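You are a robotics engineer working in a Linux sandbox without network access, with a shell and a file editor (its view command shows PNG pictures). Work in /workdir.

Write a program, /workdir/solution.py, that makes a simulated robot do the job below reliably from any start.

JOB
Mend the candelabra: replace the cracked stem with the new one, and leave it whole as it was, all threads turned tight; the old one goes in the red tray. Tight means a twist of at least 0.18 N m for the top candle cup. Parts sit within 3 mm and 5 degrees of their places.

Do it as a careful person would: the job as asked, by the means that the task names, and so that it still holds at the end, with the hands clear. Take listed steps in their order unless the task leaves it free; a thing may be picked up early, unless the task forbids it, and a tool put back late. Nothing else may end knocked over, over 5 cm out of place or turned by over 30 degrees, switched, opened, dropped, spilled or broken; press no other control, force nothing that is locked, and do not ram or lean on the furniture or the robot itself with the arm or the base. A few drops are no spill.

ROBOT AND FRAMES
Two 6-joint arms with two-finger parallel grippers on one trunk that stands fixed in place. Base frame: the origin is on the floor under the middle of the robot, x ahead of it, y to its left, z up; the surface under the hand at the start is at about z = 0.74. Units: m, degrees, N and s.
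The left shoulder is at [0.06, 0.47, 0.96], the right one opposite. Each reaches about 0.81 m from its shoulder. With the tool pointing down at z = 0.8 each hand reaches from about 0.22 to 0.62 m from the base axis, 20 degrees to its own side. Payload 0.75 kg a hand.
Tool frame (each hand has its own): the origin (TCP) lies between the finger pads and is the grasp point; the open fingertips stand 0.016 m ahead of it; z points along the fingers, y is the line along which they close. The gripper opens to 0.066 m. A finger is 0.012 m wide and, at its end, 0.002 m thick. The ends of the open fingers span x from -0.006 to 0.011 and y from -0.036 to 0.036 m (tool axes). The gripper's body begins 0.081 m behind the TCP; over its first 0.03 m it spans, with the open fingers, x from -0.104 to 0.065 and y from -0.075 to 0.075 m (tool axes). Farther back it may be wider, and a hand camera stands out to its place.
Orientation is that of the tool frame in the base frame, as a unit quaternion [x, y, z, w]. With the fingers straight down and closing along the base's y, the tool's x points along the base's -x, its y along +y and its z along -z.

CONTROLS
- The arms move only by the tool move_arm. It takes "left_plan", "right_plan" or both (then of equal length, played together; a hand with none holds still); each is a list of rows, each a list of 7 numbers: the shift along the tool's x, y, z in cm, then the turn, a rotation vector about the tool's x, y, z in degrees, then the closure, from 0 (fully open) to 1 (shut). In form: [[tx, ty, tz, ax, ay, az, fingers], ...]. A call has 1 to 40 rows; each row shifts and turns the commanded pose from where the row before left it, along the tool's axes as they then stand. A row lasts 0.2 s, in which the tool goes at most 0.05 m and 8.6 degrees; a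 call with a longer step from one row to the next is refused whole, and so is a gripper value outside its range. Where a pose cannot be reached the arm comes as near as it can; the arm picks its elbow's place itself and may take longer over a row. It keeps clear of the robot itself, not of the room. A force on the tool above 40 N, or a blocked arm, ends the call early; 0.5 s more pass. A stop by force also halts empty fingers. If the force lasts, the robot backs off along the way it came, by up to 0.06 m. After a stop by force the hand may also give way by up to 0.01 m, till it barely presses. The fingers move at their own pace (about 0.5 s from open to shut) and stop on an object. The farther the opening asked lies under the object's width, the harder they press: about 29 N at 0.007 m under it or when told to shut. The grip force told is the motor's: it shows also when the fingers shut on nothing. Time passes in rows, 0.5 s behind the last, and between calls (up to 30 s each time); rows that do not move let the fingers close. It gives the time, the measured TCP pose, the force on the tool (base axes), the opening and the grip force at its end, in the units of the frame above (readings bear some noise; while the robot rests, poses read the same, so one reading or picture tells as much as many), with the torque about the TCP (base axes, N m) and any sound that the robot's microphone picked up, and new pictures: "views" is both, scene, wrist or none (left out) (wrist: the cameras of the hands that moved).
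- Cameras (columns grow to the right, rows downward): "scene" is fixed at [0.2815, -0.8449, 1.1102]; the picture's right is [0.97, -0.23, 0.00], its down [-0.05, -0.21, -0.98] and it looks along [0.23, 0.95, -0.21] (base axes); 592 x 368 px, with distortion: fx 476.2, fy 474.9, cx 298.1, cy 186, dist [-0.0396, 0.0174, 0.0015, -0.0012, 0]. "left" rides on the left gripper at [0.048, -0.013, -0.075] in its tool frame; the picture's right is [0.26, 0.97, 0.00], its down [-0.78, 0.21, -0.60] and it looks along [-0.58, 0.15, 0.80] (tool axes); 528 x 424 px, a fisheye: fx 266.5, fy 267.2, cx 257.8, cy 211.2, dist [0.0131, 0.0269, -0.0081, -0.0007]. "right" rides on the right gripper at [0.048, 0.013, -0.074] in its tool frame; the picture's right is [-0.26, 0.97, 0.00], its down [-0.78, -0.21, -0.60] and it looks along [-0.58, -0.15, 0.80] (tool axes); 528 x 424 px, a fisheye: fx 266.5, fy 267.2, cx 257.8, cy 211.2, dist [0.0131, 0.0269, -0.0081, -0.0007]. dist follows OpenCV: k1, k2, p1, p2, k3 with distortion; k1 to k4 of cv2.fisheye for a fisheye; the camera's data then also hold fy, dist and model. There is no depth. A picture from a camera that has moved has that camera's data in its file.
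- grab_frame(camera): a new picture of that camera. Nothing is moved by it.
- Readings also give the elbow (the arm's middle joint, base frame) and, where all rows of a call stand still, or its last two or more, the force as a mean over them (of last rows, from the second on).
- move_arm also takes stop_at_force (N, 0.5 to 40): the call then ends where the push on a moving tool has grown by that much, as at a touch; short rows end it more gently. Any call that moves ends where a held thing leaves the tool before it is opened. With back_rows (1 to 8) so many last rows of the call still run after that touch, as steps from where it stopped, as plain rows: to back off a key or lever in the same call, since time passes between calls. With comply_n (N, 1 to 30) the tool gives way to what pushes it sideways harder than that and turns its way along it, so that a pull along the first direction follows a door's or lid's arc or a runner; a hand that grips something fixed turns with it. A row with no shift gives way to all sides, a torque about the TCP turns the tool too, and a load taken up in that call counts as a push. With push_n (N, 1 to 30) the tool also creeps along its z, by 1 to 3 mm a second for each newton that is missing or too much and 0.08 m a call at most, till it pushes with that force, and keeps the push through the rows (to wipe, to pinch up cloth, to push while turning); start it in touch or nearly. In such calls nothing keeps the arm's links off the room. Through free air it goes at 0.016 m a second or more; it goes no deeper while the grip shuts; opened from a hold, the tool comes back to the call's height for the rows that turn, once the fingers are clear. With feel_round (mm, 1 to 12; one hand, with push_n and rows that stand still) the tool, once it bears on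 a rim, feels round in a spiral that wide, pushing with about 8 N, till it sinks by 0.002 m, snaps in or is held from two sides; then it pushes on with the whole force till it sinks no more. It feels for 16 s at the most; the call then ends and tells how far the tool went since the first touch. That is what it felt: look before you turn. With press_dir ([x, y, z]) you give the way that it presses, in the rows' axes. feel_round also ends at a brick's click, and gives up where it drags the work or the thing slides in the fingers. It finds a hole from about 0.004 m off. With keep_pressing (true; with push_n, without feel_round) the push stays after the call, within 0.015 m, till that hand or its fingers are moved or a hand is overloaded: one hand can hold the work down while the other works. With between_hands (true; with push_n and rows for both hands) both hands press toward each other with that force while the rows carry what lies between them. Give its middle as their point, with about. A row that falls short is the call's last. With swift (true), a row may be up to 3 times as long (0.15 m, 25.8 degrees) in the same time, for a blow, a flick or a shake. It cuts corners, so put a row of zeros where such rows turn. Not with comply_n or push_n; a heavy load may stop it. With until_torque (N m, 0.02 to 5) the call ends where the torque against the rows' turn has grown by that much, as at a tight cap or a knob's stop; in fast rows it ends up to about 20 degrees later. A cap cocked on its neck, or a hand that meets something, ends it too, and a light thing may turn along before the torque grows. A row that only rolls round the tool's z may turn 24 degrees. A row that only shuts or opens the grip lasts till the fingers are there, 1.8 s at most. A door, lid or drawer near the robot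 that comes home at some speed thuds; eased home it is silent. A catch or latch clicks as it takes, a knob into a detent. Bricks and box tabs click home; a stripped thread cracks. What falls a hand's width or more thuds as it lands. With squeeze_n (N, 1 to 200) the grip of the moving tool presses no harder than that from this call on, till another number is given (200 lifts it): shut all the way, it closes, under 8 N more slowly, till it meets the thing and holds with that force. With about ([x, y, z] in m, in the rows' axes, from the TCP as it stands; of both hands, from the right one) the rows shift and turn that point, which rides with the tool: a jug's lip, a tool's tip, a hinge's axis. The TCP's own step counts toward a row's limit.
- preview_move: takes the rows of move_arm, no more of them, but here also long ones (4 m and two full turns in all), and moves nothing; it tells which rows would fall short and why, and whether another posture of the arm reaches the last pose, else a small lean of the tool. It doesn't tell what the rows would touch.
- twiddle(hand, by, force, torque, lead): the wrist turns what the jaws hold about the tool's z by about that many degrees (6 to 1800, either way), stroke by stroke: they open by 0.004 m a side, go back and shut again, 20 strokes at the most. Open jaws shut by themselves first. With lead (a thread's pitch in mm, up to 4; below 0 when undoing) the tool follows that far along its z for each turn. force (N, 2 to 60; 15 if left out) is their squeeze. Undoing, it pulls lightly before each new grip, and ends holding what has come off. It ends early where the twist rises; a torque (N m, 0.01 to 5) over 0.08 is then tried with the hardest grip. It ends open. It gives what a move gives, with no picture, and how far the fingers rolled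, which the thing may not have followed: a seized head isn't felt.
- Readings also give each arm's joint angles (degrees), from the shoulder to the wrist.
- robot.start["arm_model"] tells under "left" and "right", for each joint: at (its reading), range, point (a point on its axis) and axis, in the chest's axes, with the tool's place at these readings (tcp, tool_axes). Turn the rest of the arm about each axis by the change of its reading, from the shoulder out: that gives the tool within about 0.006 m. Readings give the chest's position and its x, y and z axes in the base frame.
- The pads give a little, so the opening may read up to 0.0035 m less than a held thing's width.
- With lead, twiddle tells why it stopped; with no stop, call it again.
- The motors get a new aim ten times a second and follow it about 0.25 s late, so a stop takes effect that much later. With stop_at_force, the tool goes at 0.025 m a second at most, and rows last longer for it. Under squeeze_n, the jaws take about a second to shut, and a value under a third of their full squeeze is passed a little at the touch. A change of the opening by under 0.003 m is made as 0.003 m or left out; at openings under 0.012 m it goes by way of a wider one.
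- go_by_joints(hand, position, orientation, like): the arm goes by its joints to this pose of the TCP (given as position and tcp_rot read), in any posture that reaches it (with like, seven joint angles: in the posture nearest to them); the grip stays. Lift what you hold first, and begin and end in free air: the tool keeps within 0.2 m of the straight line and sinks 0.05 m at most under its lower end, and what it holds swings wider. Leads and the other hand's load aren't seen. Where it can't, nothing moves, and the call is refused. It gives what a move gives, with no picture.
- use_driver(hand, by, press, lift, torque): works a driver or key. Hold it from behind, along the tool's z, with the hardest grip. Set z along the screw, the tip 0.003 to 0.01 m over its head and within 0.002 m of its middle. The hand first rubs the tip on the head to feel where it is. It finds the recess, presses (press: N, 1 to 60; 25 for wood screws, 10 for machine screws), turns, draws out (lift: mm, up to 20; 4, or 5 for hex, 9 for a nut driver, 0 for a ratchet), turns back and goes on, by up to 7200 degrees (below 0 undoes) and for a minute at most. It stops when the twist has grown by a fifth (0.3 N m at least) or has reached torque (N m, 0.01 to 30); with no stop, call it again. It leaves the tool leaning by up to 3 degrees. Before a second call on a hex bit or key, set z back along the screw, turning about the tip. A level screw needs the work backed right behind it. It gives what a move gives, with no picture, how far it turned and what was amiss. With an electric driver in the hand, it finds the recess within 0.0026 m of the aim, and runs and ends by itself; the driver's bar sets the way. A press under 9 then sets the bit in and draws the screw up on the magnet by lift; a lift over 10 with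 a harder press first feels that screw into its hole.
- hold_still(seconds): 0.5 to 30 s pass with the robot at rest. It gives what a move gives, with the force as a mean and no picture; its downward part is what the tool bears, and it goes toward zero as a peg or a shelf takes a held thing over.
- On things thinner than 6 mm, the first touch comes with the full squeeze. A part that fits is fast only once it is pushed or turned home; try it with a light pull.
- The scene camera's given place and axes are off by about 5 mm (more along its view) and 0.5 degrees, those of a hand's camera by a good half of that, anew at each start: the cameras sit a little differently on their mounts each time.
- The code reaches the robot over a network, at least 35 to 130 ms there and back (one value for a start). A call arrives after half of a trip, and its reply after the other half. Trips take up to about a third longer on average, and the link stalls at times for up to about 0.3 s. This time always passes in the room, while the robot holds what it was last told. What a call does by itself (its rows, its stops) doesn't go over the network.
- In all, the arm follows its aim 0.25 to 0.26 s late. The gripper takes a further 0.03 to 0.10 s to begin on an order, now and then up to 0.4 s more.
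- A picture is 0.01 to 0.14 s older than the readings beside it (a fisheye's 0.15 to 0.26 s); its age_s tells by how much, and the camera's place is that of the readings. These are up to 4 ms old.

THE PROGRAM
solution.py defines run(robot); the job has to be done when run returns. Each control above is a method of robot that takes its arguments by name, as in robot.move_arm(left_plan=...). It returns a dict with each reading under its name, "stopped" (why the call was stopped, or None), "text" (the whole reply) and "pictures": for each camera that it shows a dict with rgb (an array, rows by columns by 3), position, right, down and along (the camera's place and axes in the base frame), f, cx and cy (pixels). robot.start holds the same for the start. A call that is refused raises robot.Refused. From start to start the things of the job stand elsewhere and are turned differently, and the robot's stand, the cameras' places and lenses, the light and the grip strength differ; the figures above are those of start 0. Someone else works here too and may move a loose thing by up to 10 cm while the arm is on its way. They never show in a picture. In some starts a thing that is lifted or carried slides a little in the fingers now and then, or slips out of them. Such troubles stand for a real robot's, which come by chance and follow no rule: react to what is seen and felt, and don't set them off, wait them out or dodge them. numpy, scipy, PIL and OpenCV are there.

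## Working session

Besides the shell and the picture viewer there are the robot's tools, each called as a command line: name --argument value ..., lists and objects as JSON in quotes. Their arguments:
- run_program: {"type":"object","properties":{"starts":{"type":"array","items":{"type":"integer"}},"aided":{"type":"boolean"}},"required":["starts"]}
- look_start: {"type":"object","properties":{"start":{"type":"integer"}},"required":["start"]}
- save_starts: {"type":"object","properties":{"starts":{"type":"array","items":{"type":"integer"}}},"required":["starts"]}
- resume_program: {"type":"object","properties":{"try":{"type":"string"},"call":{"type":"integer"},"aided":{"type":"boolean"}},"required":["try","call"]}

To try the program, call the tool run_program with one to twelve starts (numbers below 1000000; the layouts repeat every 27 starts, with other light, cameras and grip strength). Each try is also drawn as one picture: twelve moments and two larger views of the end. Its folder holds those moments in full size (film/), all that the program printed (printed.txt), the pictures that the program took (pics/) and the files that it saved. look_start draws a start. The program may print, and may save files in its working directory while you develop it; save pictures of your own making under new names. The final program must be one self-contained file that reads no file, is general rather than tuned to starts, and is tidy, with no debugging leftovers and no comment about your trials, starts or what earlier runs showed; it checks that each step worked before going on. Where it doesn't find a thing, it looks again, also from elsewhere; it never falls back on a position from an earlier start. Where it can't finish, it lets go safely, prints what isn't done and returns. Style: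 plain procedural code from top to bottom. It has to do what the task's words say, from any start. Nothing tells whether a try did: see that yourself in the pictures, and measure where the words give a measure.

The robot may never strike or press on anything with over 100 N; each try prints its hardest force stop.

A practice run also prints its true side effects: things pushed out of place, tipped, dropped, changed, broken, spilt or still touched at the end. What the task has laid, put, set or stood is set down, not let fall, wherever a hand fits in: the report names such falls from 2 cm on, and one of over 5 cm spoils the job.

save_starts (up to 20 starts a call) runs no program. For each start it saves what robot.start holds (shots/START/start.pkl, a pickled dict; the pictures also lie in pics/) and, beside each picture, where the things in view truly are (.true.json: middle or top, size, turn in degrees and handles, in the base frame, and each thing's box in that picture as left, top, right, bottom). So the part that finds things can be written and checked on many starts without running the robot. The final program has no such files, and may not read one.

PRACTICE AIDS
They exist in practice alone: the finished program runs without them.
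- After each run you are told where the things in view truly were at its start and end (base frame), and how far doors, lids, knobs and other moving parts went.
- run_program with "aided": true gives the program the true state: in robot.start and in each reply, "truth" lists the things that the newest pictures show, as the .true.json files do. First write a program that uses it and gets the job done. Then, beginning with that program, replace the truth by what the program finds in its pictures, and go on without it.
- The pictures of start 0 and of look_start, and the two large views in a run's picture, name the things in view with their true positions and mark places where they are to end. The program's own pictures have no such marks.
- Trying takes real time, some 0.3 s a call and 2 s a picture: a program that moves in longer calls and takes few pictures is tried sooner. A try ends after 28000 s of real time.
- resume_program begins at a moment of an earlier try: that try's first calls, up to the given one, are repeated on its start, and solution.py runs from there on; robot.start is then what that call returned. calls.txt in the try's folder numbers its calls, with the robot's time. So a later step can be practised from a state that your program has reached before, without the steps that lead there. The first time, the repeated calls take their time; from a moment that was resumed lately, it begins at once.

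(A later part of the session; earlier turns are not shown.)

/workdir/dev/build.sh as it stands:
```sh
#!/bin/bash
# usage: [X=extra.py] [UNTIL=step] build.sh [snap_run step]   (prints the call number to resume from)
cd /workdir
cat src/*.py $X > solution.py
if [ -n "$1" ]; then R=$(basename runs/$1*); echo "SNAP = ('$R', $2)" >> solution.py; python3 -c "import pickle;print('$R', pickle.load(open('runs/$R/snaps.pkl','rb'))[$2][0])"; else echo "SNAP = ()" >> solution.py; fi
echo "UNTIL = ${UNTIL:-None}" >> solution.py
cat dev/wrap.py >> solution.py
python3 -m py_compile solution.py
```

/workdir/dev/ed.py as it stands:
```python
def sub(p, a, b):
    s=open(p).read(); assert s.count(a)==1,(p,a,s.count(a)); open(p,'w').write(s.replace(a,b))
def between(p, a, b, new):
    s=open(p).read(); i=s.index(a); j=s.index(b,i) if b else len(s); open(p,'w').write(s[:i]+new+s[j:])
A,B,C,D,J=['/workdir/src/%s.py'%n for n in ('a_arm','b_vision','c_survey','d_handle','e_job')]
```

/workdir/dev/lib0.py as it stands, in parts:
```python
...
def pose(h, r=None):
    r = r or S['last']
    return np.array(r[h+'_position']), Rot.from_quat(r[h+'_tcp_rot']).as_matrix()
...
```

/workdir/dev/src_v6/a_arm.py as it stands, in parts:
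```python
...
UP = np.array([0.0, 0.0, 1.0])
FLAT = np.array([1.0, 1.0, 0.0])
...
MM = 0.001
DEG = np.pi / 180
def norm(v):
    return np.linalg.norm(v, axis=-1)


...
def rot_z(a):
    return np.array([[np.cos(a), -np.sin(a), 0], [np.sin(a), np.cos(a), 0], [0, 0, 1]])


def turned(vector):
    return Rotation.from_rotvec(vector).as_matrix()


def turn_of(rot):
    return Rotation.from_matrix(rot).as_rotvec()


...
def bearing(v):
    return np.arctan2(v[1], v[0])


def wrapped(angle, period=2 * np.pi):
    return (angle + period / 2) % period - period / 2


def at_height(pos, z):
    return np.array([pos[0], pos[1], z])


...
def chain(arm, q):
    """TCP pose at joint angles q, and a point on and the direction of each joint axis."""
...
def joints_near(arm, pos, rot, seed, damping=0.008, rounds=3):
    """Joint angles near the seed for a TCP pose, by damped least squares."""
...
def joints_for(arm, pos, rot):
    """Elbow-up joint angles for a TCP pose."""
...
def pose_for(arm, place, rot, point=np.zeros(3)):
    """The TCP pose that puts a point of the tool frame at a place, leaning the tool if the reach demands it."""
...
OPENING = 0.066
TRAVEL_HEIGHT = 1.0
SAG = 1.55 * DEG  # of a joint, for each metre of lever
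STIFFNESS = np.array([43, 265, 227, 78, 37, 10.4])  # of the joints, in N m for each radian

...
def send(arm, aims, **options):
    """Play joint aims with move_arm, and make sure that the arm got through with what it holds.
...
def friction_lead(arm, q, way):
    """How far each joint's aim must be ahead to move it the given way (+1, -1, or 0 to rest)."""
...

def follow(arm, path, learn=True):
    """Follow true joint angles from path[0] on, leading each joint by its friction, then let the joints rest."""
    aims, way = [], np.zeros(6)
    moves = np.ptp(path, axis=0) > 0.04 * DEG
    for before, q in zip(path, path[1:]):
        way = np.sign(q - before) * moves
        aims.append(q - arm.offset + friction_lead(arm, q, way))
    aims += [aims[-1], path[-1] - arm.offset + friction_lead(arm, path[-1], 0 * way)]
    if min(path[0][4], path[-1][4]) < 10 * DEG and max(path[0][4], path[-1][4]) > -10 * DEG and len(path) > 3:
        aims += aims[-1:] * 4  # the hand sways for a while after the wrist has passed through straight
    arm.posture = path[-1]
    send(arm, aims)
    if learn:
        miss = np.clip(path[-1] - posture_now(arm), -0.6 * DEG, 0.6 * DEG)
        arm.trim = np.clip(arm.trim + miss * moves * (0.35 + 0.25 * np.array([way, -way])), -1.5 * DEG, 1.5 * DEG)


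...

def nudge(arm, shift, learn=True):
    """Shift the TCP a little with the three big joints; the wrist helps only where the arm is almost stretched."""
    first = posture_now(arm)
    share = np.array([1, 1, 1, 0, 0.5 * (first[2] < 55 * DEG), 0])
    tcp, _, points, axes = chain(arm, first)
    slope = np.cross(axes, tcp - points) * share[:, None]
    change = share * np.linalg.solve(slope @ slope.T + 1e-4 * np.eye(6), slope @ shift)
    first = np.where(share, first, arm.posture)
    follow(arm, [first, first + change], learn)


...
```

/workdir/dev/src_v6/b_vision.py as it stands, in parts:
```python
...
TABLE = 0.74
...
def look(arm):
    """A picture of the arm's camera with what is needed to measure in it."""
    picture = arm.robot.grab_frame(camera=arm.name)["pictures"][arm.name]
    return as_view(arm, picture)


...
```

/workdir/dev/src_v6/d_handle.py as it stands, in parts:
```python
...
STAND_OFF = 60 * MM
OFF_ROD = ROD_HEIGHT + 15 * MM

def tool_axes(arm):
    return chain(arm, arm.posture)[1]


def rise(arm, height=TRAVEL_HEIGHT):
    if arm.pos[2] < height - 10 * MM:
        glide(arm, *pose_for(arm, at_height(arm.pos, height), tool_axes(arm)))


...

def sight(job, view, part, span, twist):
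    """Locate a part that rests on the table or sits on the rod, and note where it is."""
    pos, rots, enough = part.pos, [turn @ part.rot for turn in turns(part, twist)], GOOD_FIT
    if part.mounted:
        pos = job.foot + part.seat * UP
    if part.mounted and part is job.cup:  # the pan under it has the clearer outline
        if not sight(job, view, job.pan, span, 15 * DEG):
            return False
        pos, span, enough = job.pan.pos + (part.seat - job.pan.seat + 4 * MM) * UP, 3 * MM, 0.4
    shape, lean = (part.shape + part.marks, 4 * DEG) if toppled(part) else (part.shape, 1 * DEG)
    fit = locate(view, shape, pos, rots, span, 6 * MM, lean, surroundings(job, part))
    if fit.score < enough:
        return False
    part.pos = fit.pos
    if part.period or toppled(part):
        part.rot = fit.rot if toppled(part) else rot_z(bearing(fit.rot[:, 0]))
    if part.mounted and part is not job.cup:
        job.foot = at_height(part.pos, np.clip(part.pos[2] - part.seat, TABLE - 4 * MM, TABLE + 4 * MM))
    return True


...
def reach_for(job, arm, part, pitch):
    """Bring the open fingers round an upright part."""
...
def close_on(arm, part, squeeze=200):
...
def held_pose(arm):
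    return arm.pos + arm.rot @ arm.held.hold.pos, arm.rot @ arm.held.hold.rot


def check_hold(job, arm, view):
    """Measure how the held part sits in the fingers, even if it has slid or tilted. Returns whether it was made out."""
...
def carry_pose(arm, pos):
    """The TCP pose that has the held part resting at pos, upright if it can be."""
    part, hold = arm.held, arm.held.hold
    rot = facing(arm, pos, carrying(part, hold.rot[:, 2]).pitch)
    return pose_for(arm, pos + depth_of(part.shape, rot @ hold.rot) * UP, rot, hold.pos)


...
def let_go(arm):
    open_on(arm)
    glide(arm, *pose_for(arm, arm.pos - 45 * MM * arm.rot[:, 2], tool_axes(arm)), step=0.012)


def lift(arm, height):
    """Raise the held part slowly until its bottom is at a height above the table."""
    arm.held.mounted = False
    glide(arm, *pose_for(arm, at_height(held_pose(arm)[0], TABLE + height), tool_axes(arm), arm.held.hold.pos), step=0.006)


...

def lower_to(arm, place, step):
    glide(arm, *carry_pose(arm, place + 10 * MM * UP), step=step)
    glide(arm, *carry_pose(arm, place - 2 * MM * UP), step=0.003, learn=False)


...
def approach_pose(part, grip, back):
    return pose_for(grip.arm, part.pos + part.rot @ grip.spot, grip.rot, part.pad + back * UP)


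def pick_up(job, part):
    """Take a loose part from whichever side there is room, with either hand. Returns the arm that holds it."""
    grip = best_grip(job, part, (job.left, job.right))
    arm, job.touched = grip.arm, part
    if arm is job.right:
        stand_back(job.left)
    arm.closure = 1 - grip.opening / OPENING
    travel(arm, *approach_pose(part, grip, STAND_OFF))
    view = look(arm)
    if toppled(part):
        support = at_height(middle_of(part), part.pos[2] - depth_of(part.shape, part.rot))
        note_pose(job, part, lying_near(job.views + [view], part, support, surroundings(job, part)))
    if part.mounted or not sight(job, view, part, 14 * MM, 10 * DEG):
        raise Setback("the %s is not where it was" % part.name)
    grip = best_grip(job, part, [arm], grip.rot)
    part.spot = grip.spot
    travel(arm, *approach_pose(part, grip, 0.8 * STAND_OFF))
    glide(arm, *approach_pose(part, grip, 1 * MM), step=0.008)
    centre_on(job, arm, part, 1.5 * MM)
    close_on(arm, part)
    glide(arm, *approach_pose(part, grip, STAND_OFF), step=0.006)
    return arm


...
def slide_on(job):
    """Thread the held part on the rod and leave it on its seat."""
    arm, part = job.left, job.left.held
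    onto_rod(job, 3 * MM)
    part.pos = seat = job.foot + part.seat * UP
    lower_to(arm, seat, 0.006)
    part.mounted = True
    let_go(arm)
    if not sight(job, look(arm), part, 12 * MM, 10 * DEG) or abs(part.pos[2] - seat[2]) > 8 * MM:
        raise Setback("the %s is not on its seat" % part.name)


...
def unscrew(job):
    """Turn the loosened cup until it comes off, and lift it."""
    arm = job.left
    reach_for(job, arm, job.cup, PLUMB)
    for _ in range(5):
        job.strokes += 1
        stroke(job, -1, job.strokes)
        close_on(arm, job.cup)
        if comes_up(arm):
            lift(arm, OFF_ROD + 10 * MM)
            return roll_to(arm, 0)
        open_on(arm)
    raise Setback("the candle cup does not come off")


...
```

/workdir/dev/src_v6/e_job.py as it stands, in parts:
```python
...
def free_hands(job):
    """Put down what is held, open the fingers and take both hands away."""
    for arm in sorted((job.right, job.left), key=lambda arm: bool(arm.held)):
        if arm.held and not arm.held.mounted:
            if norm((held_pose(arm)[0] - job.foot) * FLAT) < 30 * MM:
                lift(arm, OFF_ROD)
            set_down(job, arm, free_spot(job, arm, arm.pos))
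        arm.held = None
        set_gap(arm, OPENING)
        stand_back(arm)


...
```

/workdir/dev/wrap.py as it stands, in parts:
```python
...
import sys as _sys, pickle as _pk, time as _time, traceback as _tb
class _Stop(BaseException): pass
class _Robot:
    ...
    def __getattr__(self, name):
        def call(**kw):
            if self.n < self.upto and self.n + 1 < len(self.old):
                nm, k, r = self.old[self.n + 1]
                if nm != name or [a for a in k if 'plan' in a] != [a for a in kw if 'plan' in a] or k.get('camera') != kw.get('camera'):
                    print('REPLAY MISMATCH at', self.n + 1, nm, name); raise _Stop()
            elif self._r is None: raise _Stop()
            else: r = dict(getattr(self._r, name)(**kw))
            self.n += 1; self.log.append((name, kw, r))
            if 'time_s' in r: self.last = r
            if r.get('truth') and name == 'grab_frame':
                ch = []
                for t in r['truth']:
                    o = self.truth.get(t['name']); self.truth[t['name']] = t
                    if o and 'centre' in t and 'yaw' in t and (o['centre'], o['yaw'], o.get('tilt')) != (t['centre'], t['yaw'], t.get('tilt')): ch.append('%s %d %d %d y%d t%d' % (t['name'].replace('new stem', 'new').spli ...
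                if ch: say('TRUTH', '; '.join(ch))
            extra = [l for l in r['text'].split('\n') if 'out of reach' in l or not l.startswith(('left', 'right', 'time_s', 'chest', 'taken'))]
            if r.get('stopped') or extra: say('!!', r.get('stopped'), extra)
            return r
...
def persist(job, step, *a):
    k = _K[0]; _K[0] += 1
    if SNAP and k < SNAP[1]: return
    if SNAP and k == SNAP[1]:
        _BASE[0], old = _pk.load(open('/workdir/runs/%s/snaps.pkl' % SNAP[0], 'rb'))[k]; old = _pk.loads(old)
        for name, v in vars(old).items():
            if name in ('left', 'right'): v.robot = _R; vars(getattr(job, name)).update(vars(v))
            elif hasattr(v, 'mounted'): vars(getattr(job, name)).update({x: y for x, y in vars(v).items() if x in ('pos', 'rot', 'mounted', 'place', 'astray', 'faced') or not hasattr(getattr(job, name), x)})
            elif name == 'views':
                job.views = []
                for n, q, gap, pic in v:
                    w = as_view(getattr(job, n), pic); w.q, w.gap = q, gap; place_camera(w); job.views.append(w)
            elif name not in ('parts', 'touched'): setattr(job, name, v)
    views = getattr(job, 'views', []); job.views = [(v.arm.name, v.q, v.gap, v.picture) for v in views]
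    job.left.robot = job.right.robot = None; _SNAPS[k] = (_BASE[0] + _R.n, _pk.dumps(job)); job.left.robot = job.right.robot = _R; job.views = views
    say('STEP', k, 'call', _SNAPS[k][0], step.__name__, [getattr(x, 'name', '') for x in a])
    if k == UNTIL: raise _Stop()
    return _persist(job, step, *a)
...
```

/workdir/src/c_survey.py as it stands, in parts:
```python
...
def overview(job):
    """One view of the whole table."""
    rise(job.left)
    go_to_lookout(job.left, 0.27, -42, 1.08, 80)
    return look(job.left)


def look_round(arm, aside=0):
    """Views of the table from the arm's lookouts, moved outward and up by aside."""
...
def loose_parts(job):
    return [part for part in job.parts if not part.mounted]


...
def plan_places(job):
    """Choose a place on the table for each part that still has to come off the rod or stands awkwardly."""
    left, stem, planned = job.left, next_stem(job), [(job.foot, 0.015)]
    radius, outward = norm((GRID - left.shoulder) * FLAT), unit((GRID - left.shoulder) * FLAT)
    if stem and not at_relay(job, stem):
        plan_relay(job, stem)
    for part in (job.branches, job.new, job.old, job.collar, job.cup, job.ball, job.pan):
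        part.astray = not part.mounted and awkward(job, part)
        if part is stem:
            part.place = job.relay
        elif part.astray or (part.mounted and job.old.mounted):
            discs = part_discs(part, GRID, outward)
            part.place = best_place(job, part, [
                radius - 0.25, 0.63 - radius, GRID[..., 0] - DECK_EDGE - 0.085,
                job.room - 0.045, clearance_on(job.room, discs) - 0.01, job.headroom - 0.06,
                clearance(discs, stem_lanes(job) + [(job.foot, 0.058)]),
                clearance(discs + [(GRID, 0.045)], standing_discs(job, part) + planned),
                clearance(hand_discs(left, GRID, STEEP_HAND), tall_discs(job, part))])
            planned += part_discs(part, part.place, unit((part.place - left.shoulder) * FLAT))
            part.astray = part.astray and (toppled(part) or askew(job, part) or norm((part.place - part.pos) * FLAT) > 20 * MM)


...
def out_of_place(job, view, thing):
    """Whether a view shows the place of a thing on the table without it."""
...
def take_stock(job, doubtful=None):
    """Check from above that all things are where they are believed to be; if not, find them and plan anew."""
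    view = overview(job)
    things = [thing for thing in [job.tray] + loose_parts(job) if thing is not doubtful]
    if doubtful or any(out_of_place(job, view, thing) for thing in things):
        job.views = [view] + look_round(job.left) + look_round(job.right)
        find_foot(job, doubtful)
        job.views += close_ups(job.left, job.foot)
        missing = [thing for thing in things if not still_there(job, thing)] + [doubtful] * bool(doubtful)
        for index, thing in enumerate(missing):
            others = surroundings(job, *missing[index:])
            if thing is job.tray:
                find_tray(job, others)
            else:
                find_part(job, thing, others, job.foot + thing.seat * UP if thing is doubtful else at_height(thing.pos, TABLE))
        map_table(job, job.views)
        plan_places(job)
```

```bash
cd /workdir && grep -B3 -A3 "out of reach" runs/032_start45/out.txt | cut -c1-330; cat > /tmp/e6.py <<'EOF'
exec(open('dev/ed.py').read())
between(A, 'def follow(', 'def nudge(', '''def follow(arm, *paths, learn=True):
    """Follow lists of true joint angles in one go, leading each joint by its friction, then let the joints rest."""
    aims = []
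    for path in paths:
        moves = np.ptp(path, axis=0) > 0.04 * DEG
        for before, q in zip(path, path[1:]):
            way = np.sign(q - before) * moves
            aims.append(q - arm.offset + friction_lead(arm, q, way))
    aims += [aims[-1], path[-1] - arm.offset + friction_lead(arm, path[-1], 0 * way)]
    if min(path[0][4], path[-1][4]) < 10 * DEG and max(path[0][4], path[-1][4]) > -10 * DEG and len(path) > 3:
        aims += aims[-1:] * 4  # the hand sways for a while after the wrist has passed through straight
    arm.posture = path[-1]
    send(arm, aims)
    if learn:
        miss = np.clip(path[-1] - posture_now(arm), -0.6 * DEG, 0.6 * DEG)
        arm.trim = np.clip(arm.trim + miss * moves * (0.35 + 0.25 * np.array([way, -way])), -1.5 * DEG, 1.5 * DEG)


def posture_now(arm):
    return joints_near(arm, arm.pos, arm.rot, arm.posture)


def tool_axes(arm):
    return chain(arm, arm.posture)[1]


def path_between(arm, first, start, start_rot, pos, rot, step):
    """Joint angles, from first on, that take the TCP from one pose to another, at most step apart."""
    sweep = wrapped(bearing(pos - arm.shoulder) - bearing(start - arm.shoulder))
    turn = norm(turn_of(rot @ start_rot.T))
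    last = joints_for(arm, pos, rot)
    if turn < 5 * DEG and max(abs(first[4]), abs(last[4])) < 45 * DEG and abs(first[3]) < 25 * DEG:
        last = joints_near(arm, pos, rot, np.r_[last[:3], first[3], last[4], first[5]])
    count = int(max(norm(pos - start) / step, turn / (6 * DEG), abs(last - first).max() / (7 * DEG))) + 1
    path = [first]
    for share in np.arange(1, count + 1) / count:
        seed = first + share * (last - first)
        between = (1 - share) * (start - arm.shoulder) + share * rot_z(-sweep) @ (pos - arm.shoulder)
        axes = rot_z(share * sweep) @ start_rot
        axes = turned(share * turn_of(rot @ (rot_z(sweep) @ start_rot).T)) @ axes if turn < 5 * DEG else chain(arm, seed)[1]
        path.append(joints_near(arm, arm.shoulder + rot_z(share * sweep) @ between, axes, seed))
    return path


def glide_through(arm, legs, learn=True):
    """Move the TCP through poses without a stop; a leg is a position, tool axes and the longest step on the way there."""
    paths, first, start = [], posture_now(arm), (arm.pos, tool_axes(arm))
    for leg in legs:
        paths.append(path_between(arm, first, *start, *leg))
        first, start = paths[-1][-1], leg[:2]
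    follow(arm, *paths, learn=learn)


def glide(arm, pos, rot, step=BRISK, learn=True, tries=3):
    """Move the TCP to a pose."""
    try:
        glide_through(arm, [(pos, rot, step)], learn)
    except FellShort:
        if tries > 1:
            glide(arm, pos, rot, step, learn, tries - 1)
        elif norm(pos - arm.pos) > 25 * MM:
            raise


''')
sub(A, 'follow(arm, [first, first + change], learn)', 'follow(arm, [first, first + change], learn=learn)')
sub(A, 'TRAVEL_HEIGHT = 1.0\n', 'TRAVEL_HEIGHT = 1.0\nGENTLE, BRISK = 6 * MM, 35 * MM  # the way gone in a row\n')
between(D, 'def tool_axes', 'def sight', '''def rise(arm):
    if arm.pos[2] < TRAVEL_HEIGHT - 10 * MM:
        glide(arm, *pose_for(arm, at_height(arm.pos, TRAVEL_HEIGHT), tool_axes(arm)))


def travel(arm, pos, rot):
    """Go up, over everything on the table, and down to a pose, drawing a held part off the rod first."""
    legs = []
    if arm.held and arm.held.mounted:
        legs.append((*lifted_pose(arm, OFF_ROD), GENTLE))
        arm.held.mounted = False
    if norm((pos - arm.pos) * FLAT) > 30 * MM or norm(turn_of(rot @ arm.rot.T)) > 30 * DEG:
        if arm.pos[2] < TRAVEL_HEIGHT - 10 * MM:
            legs.append((*pose_for(arm, at_height(arm.pos, TRAVEL_HEIGHT), tool_axes(arm)), BRISK))
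        if pos[2] < TRAVEL_HEIGHT - 10 * MM:
            legs.append((*pose_for(arm, at_height(pos, TRAVEL_HEIGHT), rot), BRISK))
    try:
        glide_through(arm, legs + [(pos, rot, 25 * MM)])
    except FellShort:
        rise(arm)
        glide(arm, *pose_for(arm, at_height(pos, TRAVEL_HEIGHT), rot))
        glide(arm, pos, rot, 25 * MM)


''')
between(D, 'def lift(', 'def lower_to', '''def lifted_pose(arm, height):
    """The TCP pose that has the held part raised until its bottom is at a height above the table."""
    return pose_for(arm, at_height(held_pose(arm)[0], TABLE + height), tool_axes(arm), arm.held.hold.pos)


def take(job, arm, part, pitch):
    """Grip an upright part, and ease it off the table if it stands there."""
    reach_for(job, arm, part, pitch)
    close_on(arm, part)
    if not part.mounted:
        glide(arm, *lifted_pose(arm, 30 * MM), GENTLE)


def set_down(job, arm, place):
    """Put the held part down at a place."""
    travel(arm, *carry_pose(arm, place + 45 * MM * UP))
    check_hold(job, arm, look(arm))
    lower_to(arm, place, 0.015)
    let_go(arm)


''')
sub(D, '''            lift(arm, OFF_ROD + 10 * MM)
''', '''            job.cup.mounted = False
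            glide(arm, *lifted_pose(arm, OFF_ROD + 10 * MM), GENTLE)
''')
sub(D, "approach_pose(part, grip, STAND_OFF), step=0.006)", "approach_pose(part, grip, STAND_OFF), GENTLE)")
sub(D, "lower_to(arm, seat, 0.006)", "lower_to(arm, seat, GENTLE)")
sub(J, "                lift(arm, OFF_ROD)\n", "                glide(arm, *lifted_pose(arm, OFF_ROD + 30 * MM), GENTLE)\n")
sub(C, '''    view = overview(job)
    things = [thing for thing in [job.tray] + loose_parts(job) if thing is not doubtful]
    if doubtful or any(out_of_place(job, view, thing) for thing in things):
        job.views = [view] + look_round(job.left) + look_round(job.right)
''', '''    job.views = [overview(job)]
    things = [thing for thing in [job.tray] + loose_parts(job) if thing is not doubtful]
    if doubtful or any(out_of_place(job, job.views[0], thing) for thing in things):
        job.views += look_round(job.left) + look_round(job.right)
''')
W='/workdir/dev/wrap.py'
sub(W, "            else: r = dict(getattr(self._r, name)(**kw))\n", '''            else:
                r = dict(getattr(self._r, name)(**kw))
                for p in r.get('pictures', {}).values():
                    at = _SPILL.tell(); _SPILL.write(p['rgb'].tobytes()); _SPILL.flush()
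                    p['rgb'] = np.asarray(np.memmap(_SPILL, p['rgb'].dtype, 'r', at, p['rgb'].shape)); _SPILL.seek(0, 2)
''')
sub(W, "class _Stop(", "import tempfile as _tf; _SPILL = _tf.TemporaryFile(dir='.')\nclass _Stop(")
sub(W, "job.views = [(v.arm.name, v.q, v.gap, v.picture) for v in views]", "job.views = [(v.arm.name, v.q, v.gap, v.picture) for v in views[:1]]")
EOF
python3 /tmp/e6.py; grep -n "lift(\|follow(" src/*.py
```

```text
[324 603s]   fit#227 r brass1 [460.3  84.9 917.1] tilt [ 1. -1.] yaw 3 sc 0.75 sup 0.91 n 35
[324 603s] OFFSET collar [1.  2.6 5.7] across 0.9 own [-0.7  0.5  7.1]
[325 605s]     mv r 2 [ 381.7  -24.  1001.2] err [2.2 1.  1.2] q [ 0. -7. -2.] F [ 0.1  0.5 -0.7] gap 65.7
[326 607s] !! None ["right hand out of reach, approached as far as the arm can: row 2 (row 2: the arm can't take that pose from this posture; short by 0.031 m and 5.0 degrees)"]
[327 611s]     mv r 9 [ 414.4 -288.1 1062.3] err [ 1.3 -6.   2.3] q [-4. 61.  1.] F [1.2 0.4 0.2] gap 65.7
[328 614s]     mv l 13 [460.6  83.3 858.4] err [ 0.5 -0.5 -1.8] q [ 4. 49. -1.] F [-0.7  0.3 -0.9] gap 34.2
[329 617s]     mv l 4 [461.   84.  850.5] err [1.  0.1 2.3] q [ 4. 47. -1.] F [-2.7  1.3 -0.6] gap 34.2
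src/a_arm.py:238:def follow(arm, *paths, learn=True):
src/a_arm.py:288:    follow(arm, *paths, learn=learn)
src/a_arm.py:310:    follow(arm, [first, first + change], learn=learn)
src/d_handle.py:181:    follow(arm, path, learn=False)
src/d_handle.py:402:    follow(arm, path, learn=False)
src/d_handle.py:405:    follow(arm, path[::-1], learn=False)
```

```bash
cd /workdir && python3 - <<'EOF'
exec(open('dev/ed.py').read())
sub(C,'job.collar, job.cup, job.ball, job.pan):','job.collar, job.ball, job.cup, job.pan):')
EOF
python3 dev/t2.py | sed 's/|.*//' | awk '{printf "%s ", $0; if (NR%2==0) print ""}' | sed 's/  */ /g'; dev/build.sh
cat > dev/mon.sh <<'EOF'
#!/bin/bash
while true; do echo $(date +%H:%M) $(free -m | awk '/Mem/{print $7}') $(ps -eo rss --sort=-rss | sed -n '2p;7p' | awk '{printf "%d ", $1/1024}'); sleep 30; done > /tmp/mon.txt
EOF
chmod +x dev/mon.sh; setsid nohup dev/mon.sh >/dev/null 2>&1 &
rm -rf runs/0[01]* runs/02[0-7]*; echo ok
```

```text
0 [399. 207.] [370. 40.] [29, 28, 39, 19, 10, 4] 1 [434. 86.] [345. -75.] [23, 24, 22, 9, -2, -2] 
2 [449. 38.] [350. -70.] [26, 34, 54, 34, 19, 13] 3 [462. 57.] [345. -25.] [17, 28, 25, 19, 5, 4] 
4 [440. 162.] [365. 40.] [25, 40, 58, 36, 25, 13] 5 [529. 154.] [400. 90.] [49, 19, 32, 29, 11, 9] 
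6 [449. 90.] [390. -40.] [38, 12, 14, 9, 4, -4] 7 [475. 167.] [375. 60.] [28, 10, 24, 14, 14, 4] 
8 [408. 72.] [335. -85.] [17, 45, 55, 44, 19, 14] 9 [493. 131.] [370. 55.] [26, 35, 23, 14, 14, 0] 
10 [420. 86.] [355. -45.] [30, 67, 77, 62, 42, 32] 11 [398. 98.] [350. -70.] [26, 25, 30, 10, 10, 2] 
12 [364. 82.] [330. -95.] [13, 54, 62, 54, 54, 30] 13 [378. -8.] [ 315. -115.] [2, 52, 59, 46, 46, 23] 
14 [336. 81.] [520. 55.] [12, 24, 36, 16, 4, 4] 15 [446. 56.] [360. -60.] [29, 29, 48, 35, 19, 13] 
16 [366. 132.] [340. -80.] [20, 63, 69, 51, 51, 43] 17 [375. 349.] [390. 130.] [63, 41, 48, 39, 44, 19] 
18 [458. 89.] [345. 25.] [10, 16, 34, 12, 10, 3] 19 [482. 105.] [355. 60.] [12, 39, 25, 15, 14, 0] 
20 [360. 86.] [320. -60.] [2, 40, 39, 14, 11, 4] 21 [419. 159.] [365. 25.] [26, 11, 19, 18, 16, 0] 
22 [476. 89.] [355. 10.] [20, 25, 32, 31, 14, 7] 23 [462. 172.] [375. 55.] [27, 21, 24, 14, 9, -6] 
24 [377. 123.] [330. 10.] [1, 34, 22, 22, 15, 6] 25 [442. 111.] [335. -85.] [17, 55, 64, 39, 29, 5] 
26 [432. 46.] [370. 155.] [7, 37, 35, 29, 16, 14] ok
```

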